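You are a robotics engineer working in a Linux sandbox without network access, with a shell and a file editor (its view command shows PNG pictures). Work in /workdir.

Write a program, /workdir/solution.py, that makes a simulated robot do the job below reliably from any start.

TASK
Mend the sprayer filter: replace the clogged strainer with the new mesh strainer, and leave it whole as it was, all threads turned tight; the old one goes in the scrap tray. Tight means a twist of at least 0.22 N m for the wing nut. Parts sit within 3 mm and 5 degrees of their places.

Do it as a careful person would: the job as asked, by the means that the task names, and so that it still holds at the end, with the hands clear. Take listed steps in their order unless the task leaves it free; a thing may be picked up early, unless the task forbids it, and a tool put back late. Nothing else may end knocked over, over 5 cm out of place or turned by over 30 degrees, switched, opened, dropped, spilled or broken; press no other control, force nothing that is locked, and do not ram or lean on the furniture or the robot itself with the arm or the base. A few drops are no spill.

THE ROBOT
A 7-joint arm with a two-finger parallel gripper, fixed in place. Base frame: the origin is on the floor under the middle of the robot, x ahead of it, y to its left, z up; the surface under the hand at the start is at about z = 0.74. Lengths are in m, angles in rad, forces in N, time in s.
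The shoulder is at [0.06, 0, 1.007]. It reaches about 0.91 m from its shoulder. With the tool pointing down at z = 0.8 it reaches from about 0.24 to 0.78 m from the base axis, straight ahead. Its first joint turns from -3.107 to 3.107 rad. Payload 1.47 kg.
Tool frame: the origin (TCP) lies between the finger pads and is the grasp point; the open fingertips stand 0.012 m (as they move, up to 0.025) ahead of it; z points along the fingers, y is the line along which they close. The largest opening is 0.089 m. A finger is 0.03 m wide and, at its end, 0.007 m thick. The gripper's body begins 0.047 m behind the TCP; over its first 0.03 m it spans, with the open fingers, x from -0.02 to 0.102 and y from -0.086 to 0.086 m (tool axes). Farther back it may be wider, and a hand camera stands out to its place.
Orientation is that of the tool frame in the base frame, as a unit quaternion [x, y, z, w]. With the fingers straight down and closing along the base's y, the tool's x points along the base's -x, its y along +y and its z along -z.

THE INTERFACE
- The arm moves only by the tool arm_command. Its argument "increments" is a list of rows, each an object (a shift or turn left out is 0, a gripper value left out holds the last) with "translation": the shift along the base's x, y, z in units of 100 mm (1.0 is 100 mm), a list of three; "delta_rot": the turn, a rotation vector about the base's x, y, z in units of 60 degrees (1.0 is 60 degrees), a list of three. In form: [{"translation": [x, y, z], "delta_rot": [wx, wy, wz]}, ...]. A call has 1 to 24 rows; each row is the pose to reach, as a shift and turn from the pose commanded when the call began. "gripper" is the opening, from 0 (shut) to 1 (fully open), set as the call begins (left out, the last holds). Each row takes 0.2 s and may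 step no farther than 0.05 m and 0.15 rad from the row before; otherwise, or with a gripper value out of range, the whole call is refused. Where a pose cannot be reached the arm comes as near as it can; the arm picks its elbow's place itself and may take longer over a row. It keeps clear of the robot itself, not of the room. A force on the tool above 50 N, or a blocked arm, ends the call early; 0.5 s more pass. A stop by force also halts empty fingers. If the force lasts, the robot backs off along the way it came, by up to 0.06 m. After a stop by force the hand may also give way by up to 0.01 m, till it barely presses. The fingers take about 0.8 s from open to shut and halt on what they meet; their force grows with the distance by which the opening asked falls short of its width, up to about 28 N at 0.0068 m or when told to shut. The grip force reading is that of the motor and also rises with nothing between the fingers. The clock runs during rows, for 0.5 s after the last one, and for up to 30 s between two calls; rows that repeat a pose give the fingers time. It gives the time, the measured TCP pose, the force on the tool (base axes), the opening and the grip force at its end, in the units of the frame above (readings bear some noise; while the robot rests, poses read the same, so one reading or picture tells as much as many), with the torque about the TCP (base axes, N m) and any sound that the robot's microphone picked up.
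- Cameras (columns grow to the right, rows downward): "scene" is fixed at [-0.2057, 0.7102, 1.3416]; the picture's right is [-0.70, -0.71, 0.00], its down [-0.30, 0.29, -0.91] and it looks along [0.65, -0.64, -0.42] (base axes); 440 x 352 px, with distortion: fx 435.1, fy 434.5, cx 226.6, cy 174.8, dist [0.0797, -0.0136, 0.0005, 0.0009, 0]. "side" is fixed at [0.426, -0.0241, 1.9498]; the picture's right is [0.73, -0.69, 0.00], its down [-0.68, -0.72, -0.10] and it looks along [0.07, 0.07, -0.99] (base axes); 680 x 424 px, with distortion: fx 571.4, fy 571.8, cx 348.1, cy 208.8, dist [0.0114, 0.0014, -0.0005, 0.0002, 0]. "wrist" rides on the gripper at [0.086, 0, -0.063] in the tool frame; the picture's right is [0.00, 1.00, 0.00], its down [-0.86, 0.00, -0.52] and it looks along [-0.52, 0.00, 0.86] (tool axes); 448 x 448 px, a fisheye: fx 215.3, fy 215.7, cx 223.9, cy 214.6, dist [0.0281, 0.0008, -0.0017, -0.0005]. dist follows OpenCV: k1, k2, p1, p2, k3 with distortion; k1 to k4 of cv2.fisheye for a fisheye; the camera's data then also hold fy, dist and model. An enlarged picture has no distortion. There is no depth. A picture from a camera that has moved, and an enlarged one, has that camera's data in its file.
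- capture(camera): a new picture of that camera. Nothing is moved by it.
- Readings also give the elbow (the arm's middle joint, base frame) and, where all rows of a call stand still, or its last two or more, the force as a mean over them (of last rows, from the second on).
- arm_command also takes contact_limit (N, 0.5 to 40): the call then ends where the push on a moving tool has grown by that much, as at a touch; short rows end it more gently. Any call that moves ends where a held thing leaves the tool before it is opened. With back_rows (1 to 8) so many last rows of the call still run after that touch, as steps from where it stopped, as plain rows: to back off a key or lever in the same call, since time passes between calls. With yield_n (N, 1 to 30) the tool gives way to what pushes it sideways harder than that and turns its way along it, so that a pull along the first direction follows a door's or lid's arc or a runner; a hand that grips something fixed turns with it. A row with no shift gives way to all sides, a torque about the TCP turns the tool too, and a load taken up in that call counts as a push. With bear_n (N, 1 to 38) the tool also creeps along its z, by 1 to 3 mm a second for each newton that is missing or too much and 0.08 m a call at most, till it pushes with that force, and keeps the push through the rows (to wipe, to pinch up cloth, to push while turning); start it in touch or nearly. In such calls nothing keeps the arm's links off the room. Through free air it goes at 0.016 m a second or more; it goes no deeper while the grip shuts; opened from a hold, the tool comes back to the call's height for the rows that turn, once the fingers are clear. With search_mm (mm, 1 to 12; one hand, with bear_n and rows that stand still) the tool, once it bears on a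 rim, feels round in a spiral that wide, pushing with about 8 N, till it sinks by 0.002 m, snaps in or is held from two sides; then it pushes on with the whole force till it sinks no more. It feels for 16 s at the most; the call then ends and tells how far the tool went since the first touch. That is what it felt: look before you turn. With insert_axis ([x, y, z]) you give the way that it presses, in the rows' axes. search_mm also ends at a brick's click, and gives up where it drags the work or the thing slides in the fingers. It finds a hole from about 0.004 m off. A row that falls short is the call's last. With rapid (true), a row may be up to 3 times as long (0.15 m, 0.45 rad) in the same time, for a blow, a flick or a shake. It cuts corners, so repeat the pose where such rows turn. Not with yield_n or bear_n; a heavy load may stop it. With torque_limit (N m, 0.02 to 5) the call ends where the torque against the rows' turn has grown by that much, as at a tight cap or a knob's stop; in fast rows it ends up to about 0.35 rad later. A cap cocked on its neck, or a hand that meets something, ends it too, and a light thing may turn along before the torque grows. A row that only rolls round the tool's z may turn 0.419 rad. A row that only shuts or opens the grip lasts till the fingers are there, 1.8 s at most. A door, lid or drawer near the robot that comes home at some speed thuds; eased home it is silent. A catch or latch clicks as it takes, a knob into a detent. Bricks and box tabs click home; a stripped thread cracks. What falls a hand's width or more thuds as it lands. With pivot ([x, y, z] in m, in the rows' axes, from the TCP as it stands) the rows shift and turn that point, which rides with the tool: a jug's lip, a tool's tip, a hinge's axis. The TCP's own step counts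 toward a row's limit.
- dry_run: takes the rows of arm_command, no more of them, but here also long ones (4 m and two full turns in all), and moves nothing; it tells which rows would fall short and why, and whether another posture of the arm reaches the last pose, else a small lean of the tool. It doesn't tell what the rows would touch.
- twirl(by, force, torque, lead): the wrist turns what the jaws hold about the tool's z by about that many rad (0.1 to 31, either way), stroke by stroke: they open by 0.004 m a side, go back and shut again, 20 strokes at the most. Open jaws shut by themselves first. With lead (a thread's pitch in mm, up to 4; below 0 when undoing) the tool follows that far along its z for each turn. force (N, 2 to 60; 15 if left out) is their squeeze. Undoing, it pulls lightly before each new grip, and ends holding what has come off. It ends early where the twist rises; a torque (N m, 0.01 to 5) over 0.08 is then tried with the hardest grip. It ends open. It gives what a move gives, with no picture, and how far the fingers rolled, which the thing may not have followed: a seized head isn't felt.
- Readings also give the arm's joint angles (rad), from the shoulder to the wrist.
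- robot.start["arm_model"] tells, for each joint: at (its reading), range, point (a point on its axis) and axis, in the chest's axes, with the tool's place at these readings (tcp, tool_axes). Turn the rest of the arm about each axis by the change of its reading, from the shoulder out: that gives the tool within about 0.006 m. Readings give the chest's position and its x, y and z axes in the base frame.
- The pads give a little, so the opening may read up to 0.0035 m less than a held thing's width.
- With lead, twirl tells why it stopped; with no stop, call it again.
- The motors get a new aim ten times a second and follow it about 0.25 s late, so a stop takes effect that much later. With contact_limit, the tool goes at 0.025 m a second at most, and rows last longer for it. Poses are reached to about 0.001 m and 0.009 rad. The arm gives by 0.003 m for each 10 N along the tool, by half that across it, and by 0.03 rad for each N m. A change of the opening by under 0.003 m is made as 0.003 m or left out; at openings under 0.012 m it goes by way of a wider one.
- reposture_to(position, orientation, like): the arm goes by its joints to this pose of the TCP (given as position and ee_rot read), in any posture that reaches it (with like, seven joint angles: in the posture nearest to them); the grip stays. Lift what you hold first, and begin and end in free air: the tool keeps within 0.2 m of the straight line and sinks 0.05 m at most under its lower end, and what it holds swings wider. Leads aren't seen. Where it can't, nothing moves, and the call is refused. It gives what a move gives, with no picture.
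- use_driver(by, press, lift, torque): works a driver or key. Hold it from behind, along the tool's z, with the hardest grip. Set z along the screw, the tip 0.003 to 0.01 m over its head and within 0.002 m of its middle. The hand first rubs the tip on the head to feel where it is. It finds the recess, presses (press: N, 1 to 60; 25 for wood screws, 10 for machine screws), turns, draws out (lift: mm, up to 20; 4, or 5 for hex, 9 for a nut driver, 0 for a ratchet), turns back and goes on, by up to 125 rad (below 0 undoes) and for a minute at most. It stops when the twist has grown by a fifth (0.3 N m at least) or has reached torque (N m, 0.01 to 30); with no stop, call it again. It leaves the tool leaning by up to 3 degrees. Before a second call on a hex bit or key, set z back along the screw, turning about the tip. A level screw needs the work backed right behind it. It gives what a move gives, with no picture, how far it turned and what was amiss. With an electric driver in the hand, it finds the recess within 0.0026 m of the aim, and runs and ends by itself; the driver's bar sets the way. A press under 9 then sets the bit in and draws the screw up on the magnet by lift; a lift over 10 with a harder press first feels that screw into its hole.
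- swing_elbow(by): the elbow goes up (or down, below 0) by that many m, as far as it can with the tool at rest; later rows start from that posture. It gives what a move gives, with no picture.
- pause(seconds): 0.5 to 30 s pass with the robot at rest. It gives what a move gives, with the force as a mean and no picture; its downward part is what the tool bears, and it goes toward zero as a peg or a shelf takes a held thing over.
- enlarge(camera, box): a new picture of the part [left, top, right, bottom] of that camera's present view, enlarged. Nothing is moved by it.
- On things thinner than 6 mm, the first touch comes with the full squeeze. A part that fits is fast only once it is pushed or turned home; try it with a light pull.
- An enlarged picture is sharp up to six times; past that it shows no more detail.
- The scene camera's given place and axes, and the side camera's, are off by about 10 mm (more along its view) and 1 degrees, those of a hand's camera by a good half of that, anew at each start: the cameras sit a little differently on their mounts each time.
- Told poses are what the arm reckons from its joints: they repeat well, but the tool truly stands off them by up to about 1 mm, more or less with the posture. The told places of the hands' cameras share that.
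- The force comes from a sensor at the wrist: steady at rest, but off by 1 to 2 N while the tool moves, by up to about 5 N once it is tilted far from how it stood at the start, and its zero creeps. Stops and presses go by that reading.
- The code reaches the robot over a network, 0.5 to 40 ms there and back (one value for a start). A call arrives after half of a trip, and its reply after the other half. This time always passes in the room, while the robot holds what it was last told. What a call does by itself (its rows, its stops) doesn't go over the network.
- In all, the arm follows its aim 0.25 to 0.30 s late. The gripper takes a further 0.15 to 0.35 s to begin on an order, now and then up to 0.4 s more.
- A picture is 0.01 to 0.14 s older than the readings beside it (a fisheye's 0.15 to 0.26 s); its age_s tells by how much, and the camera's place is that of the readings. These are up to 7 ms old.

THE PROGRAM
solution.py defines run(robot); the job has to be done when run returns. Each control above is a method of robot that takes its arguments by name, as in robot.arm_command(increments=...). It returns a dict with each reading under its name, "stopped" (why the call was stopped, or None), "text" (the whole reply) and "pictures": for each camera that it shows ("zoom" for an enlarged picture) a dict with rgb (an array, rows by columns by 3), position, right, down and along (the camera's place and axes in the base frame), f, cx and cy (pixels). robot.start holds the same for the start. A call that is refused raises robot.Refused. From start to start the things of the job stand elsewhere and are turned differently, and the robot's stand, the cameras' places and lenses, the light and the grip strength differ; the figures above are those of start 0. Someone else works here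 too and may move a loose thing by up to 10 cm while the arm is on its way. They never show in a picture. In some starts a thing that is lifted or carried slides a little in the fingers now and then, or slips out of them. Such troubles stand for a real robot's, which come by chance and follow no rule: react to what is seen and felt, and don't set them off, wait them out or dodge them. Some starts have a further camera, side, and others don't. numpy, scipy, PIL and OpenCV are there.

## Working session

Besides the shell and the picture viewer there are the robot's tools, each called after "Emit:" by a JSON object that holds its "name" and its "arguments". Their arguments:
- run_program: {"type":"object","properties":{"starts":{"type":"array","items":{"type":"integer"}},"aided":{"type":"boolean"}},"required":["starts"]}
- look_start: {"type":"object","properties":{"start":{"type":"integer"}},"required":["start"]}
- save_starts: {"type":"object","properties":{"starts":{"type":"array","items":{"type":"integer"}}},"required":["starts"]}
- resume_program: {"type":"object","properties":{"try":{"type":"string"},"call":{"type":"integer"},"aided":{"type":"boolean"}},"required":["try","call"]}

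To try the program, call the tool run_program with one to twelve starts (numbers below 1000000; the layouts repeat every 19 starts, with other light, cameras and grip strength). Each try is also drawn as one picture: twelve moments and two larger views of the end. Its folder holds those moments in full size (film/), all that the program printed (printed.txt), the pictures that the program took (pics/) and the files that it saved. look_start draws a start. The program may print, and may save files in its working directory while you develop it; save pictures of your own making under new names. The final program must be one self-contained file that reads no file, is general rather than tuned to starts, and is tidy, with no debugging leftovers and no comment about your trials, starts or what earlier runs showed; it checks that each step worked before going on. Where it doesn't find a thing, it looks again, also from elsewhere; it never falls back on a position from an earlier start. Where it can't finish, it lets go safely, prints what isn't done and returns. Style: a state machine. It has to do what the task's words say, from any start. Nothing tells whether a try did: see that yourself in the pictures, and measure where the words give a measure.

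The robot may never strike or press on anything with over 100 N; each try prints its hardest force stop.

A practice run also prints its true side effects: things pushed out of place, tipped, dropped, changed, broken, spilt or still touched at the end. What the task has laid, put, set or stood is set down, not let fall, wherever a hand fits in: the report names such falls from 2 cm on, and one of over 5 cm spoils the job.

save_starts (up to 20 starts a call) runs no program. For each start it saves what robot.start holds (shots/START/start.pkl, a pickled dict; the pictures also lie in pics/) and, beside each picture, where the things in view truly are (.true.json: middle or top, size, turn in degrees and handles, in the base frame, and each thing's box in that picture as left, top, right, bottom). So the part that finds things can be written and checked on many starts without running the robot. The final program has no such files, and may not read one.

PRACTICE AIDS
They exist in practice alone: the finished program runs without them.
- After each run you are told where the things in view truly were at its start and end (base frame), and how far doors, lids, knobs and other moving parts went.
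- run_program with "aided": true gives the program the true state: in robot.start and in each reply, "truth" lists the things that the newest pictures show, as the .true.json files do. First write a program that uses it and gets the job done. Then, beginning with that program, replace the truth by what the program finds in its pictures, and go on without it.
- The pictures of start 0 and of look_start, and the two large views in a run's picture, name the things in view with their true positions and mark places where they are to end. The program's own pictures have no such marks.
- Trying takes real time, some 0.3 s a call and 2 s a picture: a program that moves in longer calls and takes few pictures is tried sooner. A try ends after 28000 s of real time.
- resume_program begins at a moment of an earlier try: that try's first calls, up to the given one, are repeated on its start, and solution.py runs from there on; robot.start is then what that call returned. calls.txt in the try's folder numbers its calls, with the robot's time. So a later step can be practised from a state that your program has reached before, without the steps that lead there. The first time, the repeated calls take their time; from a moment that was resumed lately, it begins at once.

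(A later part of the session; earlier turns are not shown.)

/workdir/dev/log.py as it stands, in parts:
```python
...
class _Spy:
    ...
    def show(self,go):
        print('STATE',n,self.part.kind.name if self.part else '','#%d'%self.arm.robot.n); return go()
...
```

```bash
cd /workdir; for s in 0 1 2; do echo "== $s"; grep -v '^   #\|^\.$\|^$\|CHOOSE' runs/022_start$s/printed.txt | cut -c1-140 | sed 's/^STATE/S/'; done | head -230
```

```text
== 0
S SURVEY  #0
  SEARCH filter ('(508.9 74.9 740.7 y89.9 t0.0)', 0.8)
  FILTER (519.9 70.1 740.7 y90.2 t0.0) sup 0.81 mount [-4.87  1.09  7.74] [-0.98 -0.04  0.06]
S CALIBRATE  #19
  FILTER (520.1 70.2 740.6 y-90.0 t0.0) sup 0.81 mount [-5.    2.88  7.  ] [-0.74 -0.04  0.08]
  TOUCH -0.6
  FILTER (520.1 70.2 740.0 y-90.0 t0.0) sup 0.81 mount [-5.    2.56  7.52] [-0.74 -0.04  0.08]
S MAP  #39
  SEARCH mesh strainer ('(396.7 -66.8 739.3 y2.2 t0.0)', 0.82)
  SEARCH scrap tray ('(454.9 380.7 738.9 y94.2 t0.0)', 0.77)
S UNSCREW wing nut #39
  SIGHT wing nut seated (520.3 117.1 906.8 y-90.1 t0.6) d(tool) [ 1.14 -0.22 -0.76] dyaw -0.0 sup 0.75 q 0.75 True
  SIGHT wing nut seated (520.8 116.6 908.4 y104.6 t1.0) d(tool) [ 0.61 -0.37 -0.97] dyaw 0.1 sup 0.75 q 0.75 True
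  HOLD wing nut d [ 1.78 -0.26  0.09] rot [-0.11  1.74  0.3 ] sup 0.60
S PARK wing nut #111
  HOLD wing nut d [ 1.86 -0.25  0.01] rot [-0.09  2.   -1.63] sup 0.60
S UNSCREW wing nut #118
  SIGHT wing nut seated (520.3 20.8 907.3 y-90.0 t0.2) d(tool) [ 1.43 -0.27 -1.25] dyaw -0.0 sup 0.75 q 0.75 True
  SIGHT wing nut seated (520.5 20.4 908.6 y92.8 t2.0) d(tool) [ 0.41 -0.2  -0.7 ] dyaw -0.2 sup 0.77 q 0.77 True
  HOLD wing nut d [ 1.56 -0.28  0.1 ] rot [0.02 1.42 0.53] sup 0.60
S PARK wing nut #190
  HOLD wing nut d [ 1.48 -0.26  0.04] rot [0.01 1.52 1.65] sup 0.64
S PICK clamp bar #197
  SIGHT clamp bar seated (520.1 70.5 894.0 y-89.7 t0.0) d(tool) [ 0.3  -0.02  0.01] dyaw 0.3 sup 0.86 q 0.86 True
  HOLD clamp bar d [ 0.69 -0.22 -0.13] rot [-0.02 -0.17 -0.15] sup 0.89
S PARK clamp bar #205
  HOLD clamp bar d [ 0.71 -0.25 -0.21] rot [ 0.   -0.04 -0.05] sup 0.86
S PICK housing #212
  SIGHT housing seated (519.7 69.7 785.3 y-93.0 t0.0) d(tool) [-0.46 -0.41  0.7 ] dyaw -3.0 sup 0.74 q 0.74 True
  HOLD housing d [0.86 0.14 1.04] rot [-0.04  2.58  2.02] sup 0.76
S PARK housing #220
  HOLD housing d [0.51 0.06 0.34] rot [-0.17  0.46 -0.31] sup 0.74
S PICK stopper #227
  SIGHT stopper seated (519.9 70.9 862.4 y-91.6 t0.0) d(tool) [ 0.65 -0.14 -0.37] dyaw -1.6 sup 0.80 q 0.80 True
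  HOLD stopper d [ 0.93 -0.21 -0.75] rot [-0.02  0.58 -2.33] sup 0.62
S PARK stopper #235
  HOLD stopper d [ 0.95 -0.23 -0.79] rot [-0.01  0.62 -0.41] sup 0.62
S PICK clogged strainer #242
  SIGHT clogged strainer seated (519.7 70.7 794.0 y-87.1 t0.0) d(tool) [ 0.52 -0.41  0.05] dyaw 2.9 sup 0.84 q 0.84 True
  HOLD clogged strainer d [-0.22 -0.22 -0.22] rot [ 0.02 -0.7  -2.51] sup 0.71
S SCRAP clogged strainer #250
  HOLD clogged strainer d [-0.16 -0.24 -0.36] rot [ 0.05 -0.75 -2.14] sup 0.79
S PICK mesh strainer #257
  SIGHT mesh strainer loose (397.0 -67.3 739.6 y0.5 t0.0) d(tool) [ 0.48  0.3  -0.32] dyaw -1.7 sup 0.72 q 0.72 True
  HOLD mesh strainer d [ 0.3  -0.32 -0.59] rot [ 0.09 -0.36 -2.16] sup 0.83
S FIT mesh strainer #266
  HOLD mesh strainer d [ 0.16 -0.33 -0.54] rot [ 0.08 -0.41 -1.58] sup 0.81
  TOUCH -0.1
S PICK stopper #280
  SIGHT stopper loose (382.3 58.6 740.7 y-121.7 t0.0) d(tool) [ 0.28 -0.03 -0.66] dyaw -1.6 sup 0.75 q 0.75 True
  HOLD stopper d [ 0.47 -0.3  -0.1 ] rot [-0.    0.65 -2.83] sup 0.65
S FIT stopper #289
  HOLD stopper d [ 0.46 -0.3  -0.08] rot [-0.02  0.68 -2.24] sup 0.66
  TOUCH 3.3
  TOUCH 1.5
  TOUCH 0.1
S PICK housing #313
  SIGHT housing loose (346.2 256.2 739.5 y-150.5 t0.0) d(tool) [-0.29 -0.    0.51] dyaw -0.8 sup 0.60 q 0.60 True
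  HOLD housing d [ 0.31 -0.03 -0.88] rot [-0.08  0.42  0.79] sup 0.73
S FIT housing #322
  HOLD housing d [ 0.37 -0.07 -0.83] rot [-0.09  0.47  0.25] sup 0.76
  TOUCH 0.0
S PICK clamp bar #336
  SIGHT clamp bar loose (615.8 256.5 740.2 y-150.3 t0.0) d(tool) [ 0.48  0.15 -0.18] dyaw 0.1 sup 0.85 q 0.85 True
  HOLD clamp bar d [ 0.26 -0.18  0.39] rot [ 0.01 -0.18 -0.26] sup 0.83
S FIT clamp bar #345
  HOLD clamp bar d [ 0.27 -0.17  0.36] rot [ 0.03 -0.16 -0.13] sup 0.85
  TOUCH 0.0
S PICK wing nut #358
  SIGHT wing nut loose (652.6 147.7 739.6 y6.5 t0.0) d(tool) [-0.11 -0.38  0.42] dyaw -83.9 sup 0.66 q 0.66 True
  HOLD wing nut d [ 1.39 -0.21 -1.49] rot [-0.07 -0.74  0.25] sup 0.75
S FIT wing nut #368
  HOLD wing nut d [ 1.89 -0.28 -1.84] rot [-0.    1.9  -1.43] sup 0.61
S RUN_DOWN wing nut #375
S PICK wing nut #421
  SIGHT wing nut loose (382.0 147.9 739.6 y29.2 t0.0) d(tool) [-0.47  0.12  0.38] dyaw -84.8 sup 0.68 q 0.68 True
  HOLD wing nut d [ 2.26 -0.27 -2.15] rot [-0.06  2.26 -0.81] sup 0.58
S FIT wing nut #431
  HOLD wing nut d [ 1.79 -0.24 -1.78] rot [-0.    1.58 -2.81] sup 0.60
S RUN_DOWN wing nut #438
S TIGHTEN  #484
  SIGHT wing nut seated (519.7 118.8 906.8 y-61.1 t2.4) d(tool) [ 0.68 -0.23 -0.07] dyaw 14.9 sup 0.70 q 0.70 True
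  SIGHT wing nut seated (519.8 22.6 906.9 y-89.1 t1.4) d(tool) [ 0.36 -0.18 -0.24] dyaw -1.6 sup 0.76 q 0.66 True
  SIGHT wing nut seated (519.1 119.2 907.1 y-60.7 t3.0) d(tool) [ 0.61 -0.35 -0.94] dyaw 0.8 sup 0.79 q 0.79 True
  SIGHT wing nut seated (519.7 22.9 906.3 y-79.6 t3.0) d(tool) [ 0.35 -0.12 -0.03] dyaw 9.7 sup 0.71 q 0.62 True
  SIGHT wing nut seated (520.9 119.0 907.6 y81.9 t4.1) d(tool) [ 1.09  1.43 -0.77] dyaw 34.9 sup 0.52 q 0.52 True
S INSPECT  #637
The filter is mended.
== 1
S SURVEY  #0
  SEARCH filter ('(442.7 485.3 739.9 y135.0 t0.0)', 0.82)
  FILTER (458.3 486.6 739.9 y134.8 t0.0) sup 0.82 mount [ 0.6   7.78 -4.89] [-0.2  -0.07 -0.27]
S CALIBRATE  #19
  FILTER (458.7 487.6 739.8 y-44.9 t0.0) sup 0.81 mount [-0.04  7.56 -5.69] [-0.23 -0.01 -0.3 ]
  TOUCH -0.0
  FILTER (458.7 487.6 739.8 y-44.9 t0.0) sup 0.81 mount [-0.04  7.54 -5.65] [-0.23 -0.01 -0.3 ]
S MAP  #39
  SEARCH mesh strainer ('(545.8 326.7 739.2 y1.2 t0.0)', 0.85)
  SEARCH scrap tray ('(206.5 622.1 738.7 y99.9 t0.0)', 0.8)
S UNSCREW wing nut #39
  SIGHT wing nut seated (425.9 520.2 908.5 y-44.9 t1.2) d(tool) [ 1.79  0.06 -2.73] dyaw -0.0 sup 0.77 q 0.77 True
  SIGHT wing nut seated (426.0 520.9 909.2 y145.2 t1.9) d(tool) [-0.35 -0.62 -0.  ] dyaw -0.1 sup 0.79 q 0.79 True
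  HOLD wing nut d [ 0.29 -0.21  1.3 ] rot [ 0.    1.7  -0.22] sup 0.60
S PARK wing nut #120
  HOLD wing nut d [ 0.56 -0.17  1.07] rot [-0.08  2.29 -0.35] sup 0.57
S UNSCREW wing nut #127
  SIGHT wing nut seated (493.3 453.5 906.8 y-44.8 t0.8) d(tool) [ 0.62 -0.32 -1.  ] dyaw 0.1 sup 0.73 q 0.73 True
  SIGHT wing nut seated (494.2 452.9 909.5 y136.2 t2.0) d(tool) [ 1.04 -0.18 -2.05] dyaw -0.4 sup 0.79 q 0.79 True
  HOLD wing nut d [ 0.53 -0.18  1.51] rot [-0.07  2.14  2.12] sup 0.62
S PARK wing nut #209
  HOLD wing nut d [ 0.62 -0.21  1.44] rot [-0.06  2.49 -1.53] sup 0.61
S PICK clamp bar #216
  SIGHT clamp bar seated (458.6 488.0 894.0 y-44.8 t0.0) d(tool) [ 0.34  0.18 -0.19] dyaw 0.1 sup 0.91 q 0.91 True
  HOLD clamp bar d [ 0.03 -0.16  0.01] rot [-0.02 -0.43 -0.3 ] sup 0.90
S PARK clamp bar #224
  HOLD clamp bar d [ 0.17 -0.09 -0.26] rot [ 0.01 -0.18 -0.19] sup 0.88
S PICK housing #231
  SIGHT housing seated (459.0 487.1 785.1 y-40.0 t0.0) d(tool) [-0.62 -0.11  0.69] dyaw 4.9 sup 0.68 q 0.68 True
  HOLD housing d [ 0.19 -0.11  0.1 ] rot [-0.01  0.72  1.99] sup 0.68
S PARK housing #239
  HOLD housing d [ 0.12 -0.14 -0.06] rot [-0.05  0.65 -2.53] sup 0.69
S PICK stopper #246
  SIGHT stopper seated (458.5 487.8 862.1 y-44.7 t0.0) d(tool) [ 0.24  0.04 -0.33] dyaw 0.2 sup 0.88 q 0.88 True
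  HOLD stopper d [ 0.34 -0.15 -0.79] rot [-0.03  0.34 -0.46] sup 0.57
S PARK stopper #255
  HOLD stopper d [ 0.45 -0.24 -0.98] rot [0.01 0.28 0.5 ] sup 0.65
S PICK clogged strainer #262
  SIGHT clogged strainer seated (458.3 487.7 793.9 y-44.7 t0.0) d(tool) [ 0.29 -0.2  -0.12] dyaw 0.2 sup 0.85 q 0.58 True
  HOLD clogged strainer d [-0.25 -0.6   0.4 ] rot [ 0.37 -0.65 -0.12] sup 0.80
S SCRAP clogged strainer #270
  HOLD clogged strainer d [-0.21 -0.65  0.27] rot [ 0.38 -0.67  0.59] sup 0.80
S PICK mesh strainer #277
  SIGHT mesh strainer loose (545.1 327.8 739.3 y-0.1 t0.0) d(tool) [-0.17 -1.28 -0.02] dyaw -1.3 sup 0.79 q 0.79 True
  HOLD mesh strainer d [ 0.99  0.04 -0.86] rot [-0.18 -0.35  0.36] sup 0.81
S FIT mesh strainer #286
  HOLD mesh strainer d [ 0.98  0.12 -0.93] rot [-0.21 -0.38 -0.1 ] sup 0.81
  TOUCH 0.2
S PICK stopper #301
  SIGHT stopper loose (411.2 277.3 740.2 y-118.0 t0.0) d(tool) [ 0.19 -0.12 -0.44] dyaw 1.9 sup 0.81 q 0.81 True
  HOLD stopper d [ 0.63 -0.23 -0.45] rot [0.02 0.51 0.28] sup 0.64
S FIT stopper #310
  HOLD stopper d [ 0.53 -0.19 -0.43] rot [0.03 0.24 0.24] sup 0.64
  TOUCH 3.8
  TOUCH 1.1
  TOUCH 0.3
S PICK housing #334
  SIGHT housing loose (68.1 618.9 739.1 y-88.1 t0.0) d(tool) [-1.05 -0.4   0.71] dyaw 1.9 sup 0.55 q 0.55 True
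  HOLD housing d [ 0.55  0.24 -0.59] rot [-0.32  0.45 -2.02] sup 0.65
S FIT housing #345
  HOLD housing d [ 0.55  0.3  -0.44] rot [-0.27  0.55  2.48] sup 0.72
  TOUCH 0.2
S PICK clamp bar #359
  SIGHT clamp bar loose (518.0 187.8 739.8 y-30.1 t0.0) d(tool) [ 0.02 -0.4   0.04] dyaw 0.2 sup 0.88 q 0.88 True
  HOLD clamp bar d [ 0.16 -0.1   0.2 ] rot [ 0.01 -0.35  0.01] sup 0.86
S FIT clamp bar #369
  HOLD clamp bar d [ 0.31 -0.13 -0.18] rot [ 0.02 -0.01  0.02] sup 0.85
  TOUCH 0.2
S PICK wing nut #383
  SIGHT wing nut loose (213.3 474.4 739.7 y87.4 t0.0) d(tool) [-0.05  0.45  0.12] dyaw 87.3 sup 0.64 q 0.64 True
  HOLD wing nut d [ 1.28 -0.13 -1.75] rot [0.12 2.26 1.16] sup 0.62
S FIT wing nut #392
  HOLD wing nut d [ 1.26 -0.17 -1.72] rot [ 0.06  2.54 -0.23] sup 0.65
S RUN_DOWN wing nut #400
S PICK wing nut #446
  SIGHT wing nut loose (320.1 438.5 739.6 y-101.8 t0.0) d(tool) [-0.19  0.6   0.16] dyaw 90.0 sup 0.62 q 0.62 True
  HOLD wing nut d [ 1.21 -0.1  -1.62] rot [-0.04  2.23 -0.25] sup 0.61
S FIT wing nut #455
  HOLD wing nut d [ 1.18 -0.18 -1.6 ] rot [-0.02  2.41 -1.85] sup 0.64
S RUN_DOWN wing nut #463
S TIGHTEN  #509
  SIGHT wing nut seated (425.8 521.2 905.4 y-20.1 t0.7) d(tool) [-1.12  0.36  1.05] dyaw 14.7 sup 0.71 q 0.71 True
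  SIGHT wing nut seated (492.2 454.2 907.0 y-44.5 t3.0) d(tool) [ 0.64 -0.03 -0.6 ] dyaw -1.1 sup 0.77 q 0.77 True
  SIGHT wing nut seated (424.1 521.9 907.4 y-18.7 t1.2) d(tool) [ 1.82  0.16 -2.61] dyaw 1.0 sup 0.72 q 0.72 True
  SIGHT wing nut seated (492.1 454.0 906.2 y-30.8 t2.5) d(tool) [-0.03 -0.13  0.15] dyaw 13.5 sup 0.70 q 0.70 True
  SIGHT wing nut seated (424.8 521.4 905.6 y120.5 t0.7) d(tool) [-0.56  0.58  1.59] dyaw 26.3 sup 0.73 q 0.73 True
S INSPECT  #630
The filter is mended.
== 2
S SURVEY  #0
  SEARCH filter ('(526.2 9.1 739.5 y89.8 t0.0)', 0.81)
  FILTER (520.3 19.4 739.5 y90.1 t0.0) sup 0.78 mount [  6.45  -6.01 -14.74] [-0.16  0.07 -0.02]
S CALIBRATE  #20
  FILTER (520.0 19.8 739.7 y-90.0 t0.0) sup 0.79 mount [  4.5   -3.29 -16.17] [ 0.17  0.26 -0.04]
  TOUCH 0.5
  FILTER (520.0 19.8 740.2 y-90.0 t0.0) sup 0.79 mount [  4.5   -3.01 -16.63] [ 0.17  0.27 -0.04]
S MAP  #40
  SEARCH mesh strainer ('(458.7 -134.0 739.7 y0.3 t0.0)', 0.82)
  SEARCH scrap tray ('(466.5 253.5 739.5 y123.5 t0.0)', 0.77)
S UNSCREW wing nut #40
  SIGHT wing nut seated (520.2 66.5 907.7 y-89.8 t0.1) d(tool) [ 1.32 -0.26 -1.47] dyaw 0.2 sup 0.74 q 0.74 True
  SIGHT wing nut seated (520.3 66.6 907.8 y98.6 t0.2) d(tool) [-0.17 -0.11  0.5 ] dyaw 0.0 sup 0.75 q 0.75 True
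  HOLD wing nut d [ 1.87 -0.01 -0.6 ] rot [ 0.07  1.93 -2.48] sup 0.82
S PARK wing nut #108
  HOLD wing nut d [ 2.19  0.08 -0.97] rot [0.01 1.79 1.59] sup 0.65
S UNSCREW wing nut #115
  SIGHT wing nut seated (520.1 -29.5 907.1 y-89.9 t0.1) d(tool) [ 1.31 -0.12 -0.85] dyaw 0.1 sup 0.75 q 0.75 True
  SIGHT wing nut seated (520.0 -29.0 907.9 y86.6 t0.7) d(tool) [-0.48  0.1  -0.21] dyaw 0.2 sup 0.76 q 0.76 True
  HOLD wing nut d [ 1.9   0.02 -0.96] rot [ 0.04  2.08 -4.28] sup 0.61
S PARK wing nut #189
  HOLD wing nut d [ 1.89  0.09 -0.97] rot [ 0.03  2.16 -0.75] sup 0.59
S PICK clamp bar #196
  SIGHT clamp bar seated (520.3 19.9 894.5 y-89.9 t0.0) d(tool) [ 0.13  0.3  -0.28] dyaw 0.1 sup 0.88 q 0.88 True
  HOLD clamp bar d [0.3  0.01 0.03] rot [-0.02 -0.29 -0.35] sup 0.91
S PARK clamp bar #204
  HOLD clamp bar d [ 0.27  0.17 -0.01] rot [-0.02 -0.27 -0.35] sup 0.86
S PICK housing #211
  SIGHT housing seated (520.0 19.0 785.7 y-89.2 t0.0) d(tool) [-0.82  0.08  0.5 ] dyaw 0.8 sup 0.74 q 0.74 True
  HOLD housing d [ 0.71  0.36 -0.35] rot [-0.21  0.59  1.29] sup 0.64
S PARK housing #219
  HOLD housing d [ 0.65  0.32 -0.2 ] rot [-0.21  0.69  0.54] sup 0.76
S PICK stopper #226
  SIGHT stopper seated (519.9 20.1 862.8 y-87.6 t0.0) d(tool) [ 0.36 -0.06 -0.63] dyaw 2.4 sup 0.81 q 0.81 True
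  HOLD stopper d [ 0.06  0.05 -0.54] rot [-0.02 -0.98  1.25] sup 0.66
S PARK stopper #234
  HOLD stopper d [ 0.41  0.1  -0.98] rot [ 0.02 -0.96  1.74] sup 0.64
S PICK clogged strainer #241
  SIGHT clogged strainer seated (519.4 20.2 794.5 y-87.9 t0.0) d(tool) [ 0.42 -0.53 -0.26] dyaw 2.0 sup 0.83 q 0.83 True
  HOLD clogged strainer d [-0.24 -0.17 -0.2 ] rot [ 0.14 -0.8  -1.89] sup 0.74
S SCRAP clogged strainer #249
  HOLD clogged strainer d [-0.14 -0.05 -0.44] rot [ 0.1  -0.86 -1.93] sup 0.80
S PICK mesh strainer #256
  SIGHT mesh strainer loose (458.2 -134.6 739.7 y3.1 t0.0) d(tool) [-0.23  0.7   0.03] dyaw 2.9 sup 0.81 q 0.81 True
  HOLD mesh strainer d [ 0.14  0.12 -0.72] rot [-0.03 -0.5  -1.58] sup 0.82
S FIT mesh strainer #265
  HOLD mesh strainer d [ 0.15  0.26 -0.75] rot [-0.14 -0.49 -1.78] sup 0.80
  TOUCH 0.3
S PICK stopper #279
  SIGHT stopper loose (345.9 206.2 740.8 y-148.7 t0.0) d(tool) [ 0.08  0.16 -0.58] dyaw 1.4 sup 0.81 q 0.81 True
  HOLD stopper d [-0.01  0.08 -0.02] rot [-0.03 -0.94  0.73] sup 0.68
```

```bash
cd /workdir && cat > dev/show.sh <<'E'
#!/bin/bash
# show.sh run from to
awk -v a=$2 -v b=$3 '{ if (match($0,/^   #[0-9]+/)) n=substr($0,5,RLENGTH-4)+0; if (n>=a && n<=b) print }' /workdir/runs/$1/printed.txt | sed "s/^   //; s/arm_c/m/; s/stopped in row/STOP/; s/: the torque grew.*/ tq/; s/: the force on the tool changed.*/ touch/; s/'//g; s/  */ /g; s/contact_limit/cl/; s/torque_limit/tl/; s/gripper/g/" | grep -v "pause\|enlarge" | cut -c1-${4:-130}
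E
chmod +x dev/show.sh; grep -n "stopped" runs/022_start1/printed.txt | grep -v "changed by\|torque grew" | cut -c1-220; dev/show.sh 022_start0 468 580
```

```text
401:   #335 t501 arm_c18 (429.3 500.3 932.1 y-23.2 t3.6) F [-0.2  0.9  0.3] Tz 0.01 w72.1 {'gripper': 0.833} stopped in row 5: the force on the tool passed its limit at 70 N (the  
#468 t723 m8 (519.6 118.7 937.1 y104.2 t0.0) F [-0.2 0.5 -0.1] Tz 0.01 w49.5 
#469 t724 m1 (519.9 118.5 937.2 y104.2 t0.0) F [ 0.34 0.54 -0.14] Tz 0.0 w18.3 {g: 0.0} 
#470 t726 m8 (520.2 117.7 936.4 y-75.9 t0.1) F [ 2.1 -1.3 -0.1] Tz 0.04 w18.3 {tl: 0.25} 
#471 t728 m1 (519.3 118.2 936.2 y-75.9 t0.1) F [ 0.5 0. -0.19] Tz 0.01 w49.5 {g: 0.563} 
#472 t730 m8 (519.4 118.2 936.4 y104.2 t0.2) F [-0.1 0.5 0. ] Tz 0.01 w49.5 
#473 t731 m1 (520.1 118.2 936.7 y104.0 t0.2) F [0.66 0.87 0.12] Tz 0.0 w18.3 {g: 0.0} 
#474 t733 m8 (520.2 117.8 936.1 y-76.1 t0.3) F [ 2.4 -0.4 -0.1] Tz 0.04 w18.3 {tl: 0.25} 
#475 t735 m1 (519.6 118.5 936.1 y-75.6 t0.3) F [ 0.68 0.19 -0.14] Tz 0.01 w49.5 {g: 0.563} 
#476 t737 m8 (519.6 118.8 936.1 y103.6 t0.1) F [-0.3 0.6 -0.1] Tz 0.0 w49.5 
#477 t739 m1 (519.7 118.9 936.2 y103.6 t0.2) F [ 0.58 0.82 -0.11] Tz 0.01 w18.3 {g: 0.0} 
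#478 t741 m8 (520.1 117.2 935.7 y-75.8 t0.2) F [ 3.4 -0.9 0.1] Tz 0.03 w18.3 {tl: 0.25} 
#479 t742 m1 (519.4 119.1 935.6 y-75.9 t0.1) F [0.45 0.01 0.02] Tz 0.0 w49.5 {g: 0.563} 
#480 t744 m8 (519.9 118.7 934.8 y104.2 t0.2) F [-0.2 0.1 0. ] Tz 0.0 w49.5 
#481 t746 m1 (520.1 118.9 935.9 y104.2 t0.2) F [0.7 0.37 0. ] Tz 0.01 w18.3 {g: 0.0} 
#482 t748 m8 (520.2 117.1 935.2 y-76.0 t0.3) F [ 1.3 -1.3 2.2] Tz -0.03 w18.3 {tl: 0.25} 
#483 t749 m1 (519.5 119.3 934.7 y-75.9 t0.3) F [0.48 0.07 0.54] Tz 0.01 w49.5 {g: 0.563} 
#484 t750 m2 (519.0 118.2 977.3 y-76.0 t0.3) F [-0.5 0.4 -0.5] Tz 0.0 w49.5 
STATE CHOOSE wing nut #484
STATE TIGHTEN #484
#485 t755 m21 (519.5 119.3 977.8 y88.2 t0.1) F [0. 0.5 0. ] Tz 0.01 w49.5 {g: 0.563} 
#486 t756 m2 (519.4 119.2 977.8 y103.8 t0.1) F [-0.4 0.2 -0.2] Tz 0.0 w49.5 {g: 0.563} 
 SIGHT wing nut seated (519.7 118.8 906.8 y-61.1 t2.4) d(tool) [ 0.68 -0.23 -0.07] dyaw 14.9 sup 0.70 q 0.70 True
#489 t758 m2 (519.4 119.2 977.8 y118.6 t0.1) F [-0.2 0.5 0. ] Tz 0.0 w49.5 
#490 t760 m11 (519.4 118.7 934.2 y118.4 t0.3) F [-0.3 0.4 0.1] Tz 0.01 w49.5 {cl: 5} 
#492 t763 m1 (519.6 118.8 934.6 y118.4 t0.1) F [-0.04 0.46 0.14] Tz 0.01 w18.9 {g: 0.0} 
#493 t769 m23 (520.4 117.8 934.1 y-61.5 t0.4) F [ 3.4 -1.3 -0.2] Tz 0.04 w18.9 {tl: 0.1} 
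#494 t771 m1 (520.4 117.7 934.1 y-61.7 t0.4) F [-0.14 0.32 -0.08] Tz 0.01 w50.1 {g: 0.563} 
#495 t772 m2 (518.8 118.5 977.2 y-61.2 t0.1) F [ 0. 0.3 -0.2] Tz 0.0 w50.1 
#496 t776 m21 (519.0 22.7 977.4 y92.3 t0.2) F [-0.3 0.3 0.1] Tz 0.01 w50.1 {g: 0.563} 
 SIGHT wing nut seated (519.8 22.6 906.9 y-89.1 t1.4) d(tool) [ 0.36 -0.18 -0.24] dyaw -1.6 sup 0.76 q 0.66 True
#499 t778 m1 (519.2 22.8 978.6 y90.9 t0.2) F [-0.3 0.3 0. ] Tz 0.01 w50.1 
#500 t781 m11 (519.7 22.1 934.8 y90.9 t0.3) F [-0.3 0. 0.1] Tz 0.01 w50.1 {cl: 5} 
#502 t783 m1 (520.2 22.2 935.2 y90.6 t0.2) F [ 0.66 -0.23 -0.13] Tz 0.02 w18.9 {g: 0.0} 
#503 t788 m23 (519.9 23.3 934.7 y-89.4 t0.2) F [3.5 0.9 0.1] Tz 0.04 w18.9 {tl: 0.1} 
#504 t790 m1 (520.0 23.3 934.7 y-89.4 t0.2) F [-0.35 0.26 0.16] Tz 0.0 w49.5 {g: 0.563} 
#505 t791 m2 (519.7 22.2 977.3 y-89.4 t0.3) F [-0.2 0.4 -0.3] Tz 0.0 w49.5 
#506 t796 m21 (521.1 99.7 977.1 y78.2 t0.3) F [-0.1 0.2 0. ] Tz 0.01 w49.5 {g: 0.563} 
#507 t798 m5 (519.6 119.1 977.3 y118.3 t0.1) F [-0.2 0. 0.1] Tz 0.01 w49.5 {g: 0.563} 
 SIGHT wing nut seated (519.1 119.2 907.1 y-60.7 t3.0) d(tool) [ 0.61 -0.35 -0.94] dyaw 0.8 sup 0.79 q 0.79 True
#510 t799 m1 (519.5 118.5 979.3 y119.1 t0.1) F [-0.3 0.3 0. ] Tz 0.0 w49.5 
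#511 t802 m11 (519.7 118.6 934.9 y119.1 t0.3) F [-0.2 0.4 0.1] Tz 0.01 w49.5 {cl: 5} 
#513 t804 m1 (519.8 118.6 935.3 y119.1 t0.3) F [-0.29 0.25 0.08] Tz 0.01 w18.9 {g: 0.0} 
#514 t806 m23 (519.9 118.9 935.2 y104.7 t0.1) F [0.4 1.3 0. ] Tz -0.06 w18.9 {tl: 0.1} STOP 3 tq
#515 t806 m21 (520.0 118.8 935.2 y101.8 t0.1) F [-0.1 0.4 0.4] Tz -0.03 w18.9 {tl: 0.1} STOP 2 tq
#516 t807 m21 (520.1 119.0 935.2 y91.6 t0.1) F [0.3 0.8 0.2] Tz -0.09 w18.3 {tl: 0.1} STOP 3 tq
#517 t808 m19 (520.1 119.0 935.2 y89.2 t0.1) F [-0.1 0.5 0.1] Tz -0.08 w18.3 {tl: 0.1} STOP 2 tq
#518 t809 m19 (520.2 119.0 935.2 y86.9 t0.1) F [0.1 0.4 0. ] Tz -0.1 w18.3 {tl: 0.1} STOP 2 tq
#519 t810 m19 (520.2 119.0 935.2 y85.5 t0.1) F [-0.1 0.4 0.3] Tz -0.12 w18.3 {tl: 0.1} STOP 2 tq
#520 t811 m19 (520.2 118.9 935.2 y83.8 t0.1) F [-0.2 0.1 0. ] Tz -0.12 w18.3 {tl: 0.1} STOP 2 tq
#521 t812 m19 (520.2 119.0 935.3 y82.1 t0.1) F [-0.3 0.3 0.2] Tz -0.12 w18.3 {tl: 0.1} STOP 2 tq
#522 t812 m18 (520.2 119.0 935.2 y80.8 t0.1) F [-0.2 0.5 0.2] Tz -0.12 w18.3 {tl: 0.1} STOP 2 tq
#523 t813 m18 (520.2 119.0 935.2 y79.9 t0.1) F [-0.2 0.3 0. ] Tz -0.07 w18.3 {tl: 0.1} STOP 2 tq
#524 t814 m18 (520.2 119.1 935.2 y78.6 t0.2) F [0. 0.3 0.2] Tz -0.07 w18.3 {tl: 0.1} STOP 2 tq
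#525 t815 m18 (520.3 119.1 935.2 y77.7 t0.2) F [-0.2 0.4 0. ] Tz -0.05 w18.3 {tl: 0.1} STOP 2 tq
#526 t816 m18 (520.3 119.2 935.2 y76.8 t0.2) F [-0.1 0.2 -0.1] Tz -0.01 w18.3 {tl: 0.1} STOP 2 tq
#527 t816 m18 (520.3 119.2 935.2 y75.9 t0.1) F [0. 0.4 0. ] Tz -0.01 w18.3 {tl: 0.1} STOP 2 tq
#528 t817 m18 (520.3 119.3 935.2 y75.4 t0.2) F [-0.2 0.4 0.2] Tz -0.02 w18.3 {tl: 0.1} STOP 2 tq
#529 t818 m17 (520.4 119.4 935.1 y74.4 t0.2) F [-0.4 0.3 0. ] Tz 0.02 w18.3 {tl: 0.1} STOP 2 tq
#530 t819 m17 (520.4 119.4 935.1 y73.7 t0.1) F [-0.2 0.5 0.3] Tz -0.04 w18.3 {tl: 0.1} STOP 2 tq
#531 t820 m17 (520.5 119.5 935.1 y72.8 t0.1) F [-0.1 0.4 0. ] Tz -0.07 w18.3 {tl: 0.1} STOP 2 tq
#532 t820 m17 (520.5 119.5 935.1 y71.4 t0.2) F [-0.4 0.5 0.1] Tz 0.0 w18.3 {tl: 0.1} STOP 2 tq
#533 t821 m17 (520.5 119.8 935.0 y71.1 t0.1) F [0.1 0.4 0.1] Tz -0.02 w18.3 {tl: 0.1} STOP 2 tq
#534 t822 m17 (520.6 119.9 935.0 y70.0 t0.1) F [0.2 0.3 0. ] Tz 0.01 w18.3 {tl: 0.1} STOP 2 tq
#535 t823 m17 (520.6 120.0 935.0 y69.0 t0.1) F [0.2 0.6 0.1] Tz 0.01 w18.9 {tl: 0.1} STOP 2 tq
#536 t824 m17 (520.7 120.1 935.0 y68.5 t0.2) F [-0.2 0.8 0.4] Tz 0.02 w18.3 {tl: 0.1} STOP 2 tq
#537 t824 m17 (520.8 120.2 935.0 y67.6 t0.2) F [0.3 0.8 0. ] Tz -0.01 w18.3 {tl: 0.1} STOP 2 tq
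#538 t825 m16 (520.9 120.3 935.2 y66.6 t0.3) F [0.1 0.5 0.1] Tz -0.01 w18.9 {tl: 0.1} STOP 2 tq
#539 t826 m16 (520.9 120.4 935.2 y66.1 t0.3) F [0. 0.8 0.2] Tz 0.02 w18.3 {tl: 0.1} STOP 2 tq
#540 t827 m16 (521.0 120.5 935.3 y65.1 t0.3) F [0. 0.8 0.2] Tz -0.02 w18.9 {tl: 0.1} STOP 2 tq
#541 t828 m16 (521.1 120.6 935.3 y64.4 t0.3) F [ 0.2 0.7 -0.1] Tz 0.02 w18.9 {tl: 0.1} STOP 2 tq
#542 t828 m16 (521.2 120.7 935.3 y63.4 t0.4) F [-0.1 0.8 -0.1] Tz -0.01 w18.9 {tl: 0.1} STOP 2 tq
#543 t829 m16 (521.4 120.8 935.3 y62.8 t0.5) F [ 0. 0.7 -0.1] Tz 0.04 w18.9 {tl: 0.1} STOP 2 tq
#544 t830 m16 (521.5 120.8 935.3 y61.8 t0.4) F [0. 0.6 0.1] Tz 0.01 w18.9 {tl: 0.1} STOP 2 tq
#545 t831 m16 (521.5 120.9 935.3 y61.2 t0.5) F [-0.1 0.5 0.3] Tz 0.02 w18.9 {tl: 0.1} STOP 2 tq
#546 t832 m16 (521.6 121.0 935.3 y60.6 t0.5) F [-0.2 0.4 0.2] Tz 0.01 w18.9 {tl: 0.1} STOP 2 tq
#547 t832 m16 (521.7 121.1 935.3 y59.9 t0.5) F [-0.1 0.3 0.2] Tz 0.03 w18.9 {tl: 0.1} STOP 2 tq
#548 t833 m16 (521.8 121.2 935.3 y59.2 t0.6) F [-0.3 0.3 0.2] Tz 0.05 w18.9 {tl: 0.1} STOP 2 tq
#549 t834 m15 (521.9 121.3 935.4 y58.7 t0.6) F [-0.2 0.4 0.3] Tz 0.0 w18.9 {tl: 0.1} STOP 2 tq
#550 t835 m15 (521.9 121.3 935.4 y58.6 t0.6) F [0. 0.4 0. ] Tz 0.0 w18.9 {tl: 0.1} STOP 2 tq
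#551 t836 m15 (522.1 121.5 935.1 y58.3 t0.6) F [-0.2 0.3 0.1] Tz 0.0 w18.9 {tl: 0.1} STOP 2 tq
#552 t836 m15 (522.2 121.6 935.1 y57.4 t0.7) F [-0.1 0.3 0.2] Tz -0.02 w18.9 {tl: 0.1} STOP 2 tq
#553 t837 m15 (522.2 121.7 935.1 y57.1 t0.7) F [-0.1 0.5 0.3] Tz 0.01 w18.9 {tl: 0.1} STOP 2 tq
#554 t838 m15 (522.3 121.7 935.1 y57.0 t0.7) F [0.3 0.3 0. ] Tz 0.0 w18.9 {tl: 0.1} STOP 2 tq
#555 t839 m15 (522.4 121.8 935.1 y56.3 t0.7) F [0.2 0.2 0.1] Tz -0.02 w18.9 {tl: 0.1} STOP 2 tq
#556 t840 m15 (522.4 121.8 935.1 y55.5 t0.8) F [-0.2 0.1 0.4] Tz 0.02 w18.9 {tl: 0.1} STOP 2 tq
#557 t840 m15 (522.4 121.7 935.1 y54.6 t0.8) F [-0.5 0.3 0.2] Tz 0.03 w18.9 {tl: 0.1} STOP 2 tq
#558 t841 m15 (522.4 121.6 935.1 y53.9 t0.9) F [-0.1 0.4 -0.1] Tz 0.04 w18.9 {tl: 0.1} STOP 2 tq
#559 t842 m15 (522.4 121.5 935.1 y52.6 t1.0) F [-0.6 0. 0. ] Tz 0.14 w18.9 {tl: 0.1} STOP 2 tq
#560 t843 m1 (521.9 121.6 935.1 y47.0 t1.7) F [-1.3 -0.1 -0.1] Tz 0.62 w20.4 
#561 t844 m1 (522.1 121.6 935.2 y46.1 t1.1) F [-0.36 0.16 -0.05] Tz 0.01 w50.1 {g: 0.563} 
#562 t845 m2 (521.6 121.7 976.9 y46.1 t1.1) F [-0.1 0.4 -0.3] Tz 0.01 w50.1 
#563 t847 m7 (519.2 22.6 976.9 y90.6 t0.2) F [-0.1 0.4 0. ] Tz 0.01 w50.1 {g: 0.563} 
 SIGHT wing nut seated (519.7 22.9 906.3 y-79.6 t3.0) d(tool) [ 0.35 -0.12 -0.03] dyaw 9.7 sup 0.71 q 0.62 True
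#566 t849 m2 (519.9 21.8 978.1 y100.4 t0.2) F [-0.1 0.4 0. ] Tz 0.01 w50.1 
#567 t852 m11 (520.1 22.1 934.0 y100.3 t0.2) F [0. 0.2 0. ] Tz 0.01 w50.1 {cl: 5} 
#569 t854 m1 (520.1 22.1 934.0 y100.3 t0.2) F [0.01 0.18 0.09] Tz 0.02 w18.9 {g: 0.0} 
#570 t855 m23 (520.1 22.0 934.0 y97.8 t0.2) F [ 0.1 0.1 -0.1] Tz -0.12 w18.9 {tl: 0.1} STOP 2 tq
#571 t856 m23 (520.2 22.2 934.0 y86.9 t0.2) F [0. 0.6 0. ] Tz -0.14 w18.3 {tl: 0.1} STOP 3 tq
#572 t857 m21 (520.2 22.3 933.9 y84.8 t0.2) F [ 0. 0.4 -0.1] Tz -0.1 w18.3 {tl: 0.1} STOP 2 tq
#573 t857 m21 (520.2 22.4 933.9 y84.2 t0.2) F [-0.2 0.2 -0.1] Tz -0.1 w18.3 {tl: 0.1} STOP 2 tq
#574 t858 m21 (520.2 22.5 933.9 y84.2 t0.2) F [-0.2 0.3 -0.1] Tz -0.03 w18.3 {tl: 0.1} STOP 2 tq
#575 t859 m21 (520.2 22.5 933.9 y83.5 t0.2) F [-0.3 0.3 -0.1] Tz -0.07 w18.3 {tl: 0.1} STOP 2 tq
#576 t860 m21 (520.2 22.6 933.9 y82.6 t0.2) F [ 0. 0.3 -0.1] Tz -0.01 w18.3 {tl: 0.1} STOP 2 tq
#577 t861 m21 (520.2 22.6 933.9 y81.6 t0.1) F [ 0. 0.3 -0.2] Tz -0.03 w18.3 {tl: 0.1} STOP 2 tq
#578 t861 m21 (520.2 22.4 934.1 y80.8 t0.1) F [ 0.2 0.3 -0.1] Tz 0.0 w18.9 {tl: 0.1} STOP 2 tq
#579 t862 m20 (520.2 22.6 934.1 y80.2 t0.1) F [0.3 0.6 0.1] Tz 0.0 w18.9 {tl: 0.1} STOP 2 tq
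#580 t863 m20 (520.2 22.7 934.1 y79.3 t0.1) F [0. 0.8 0.2] Tz 0.0 w18.9 {tl: 0.1} STOP 2 tq
```

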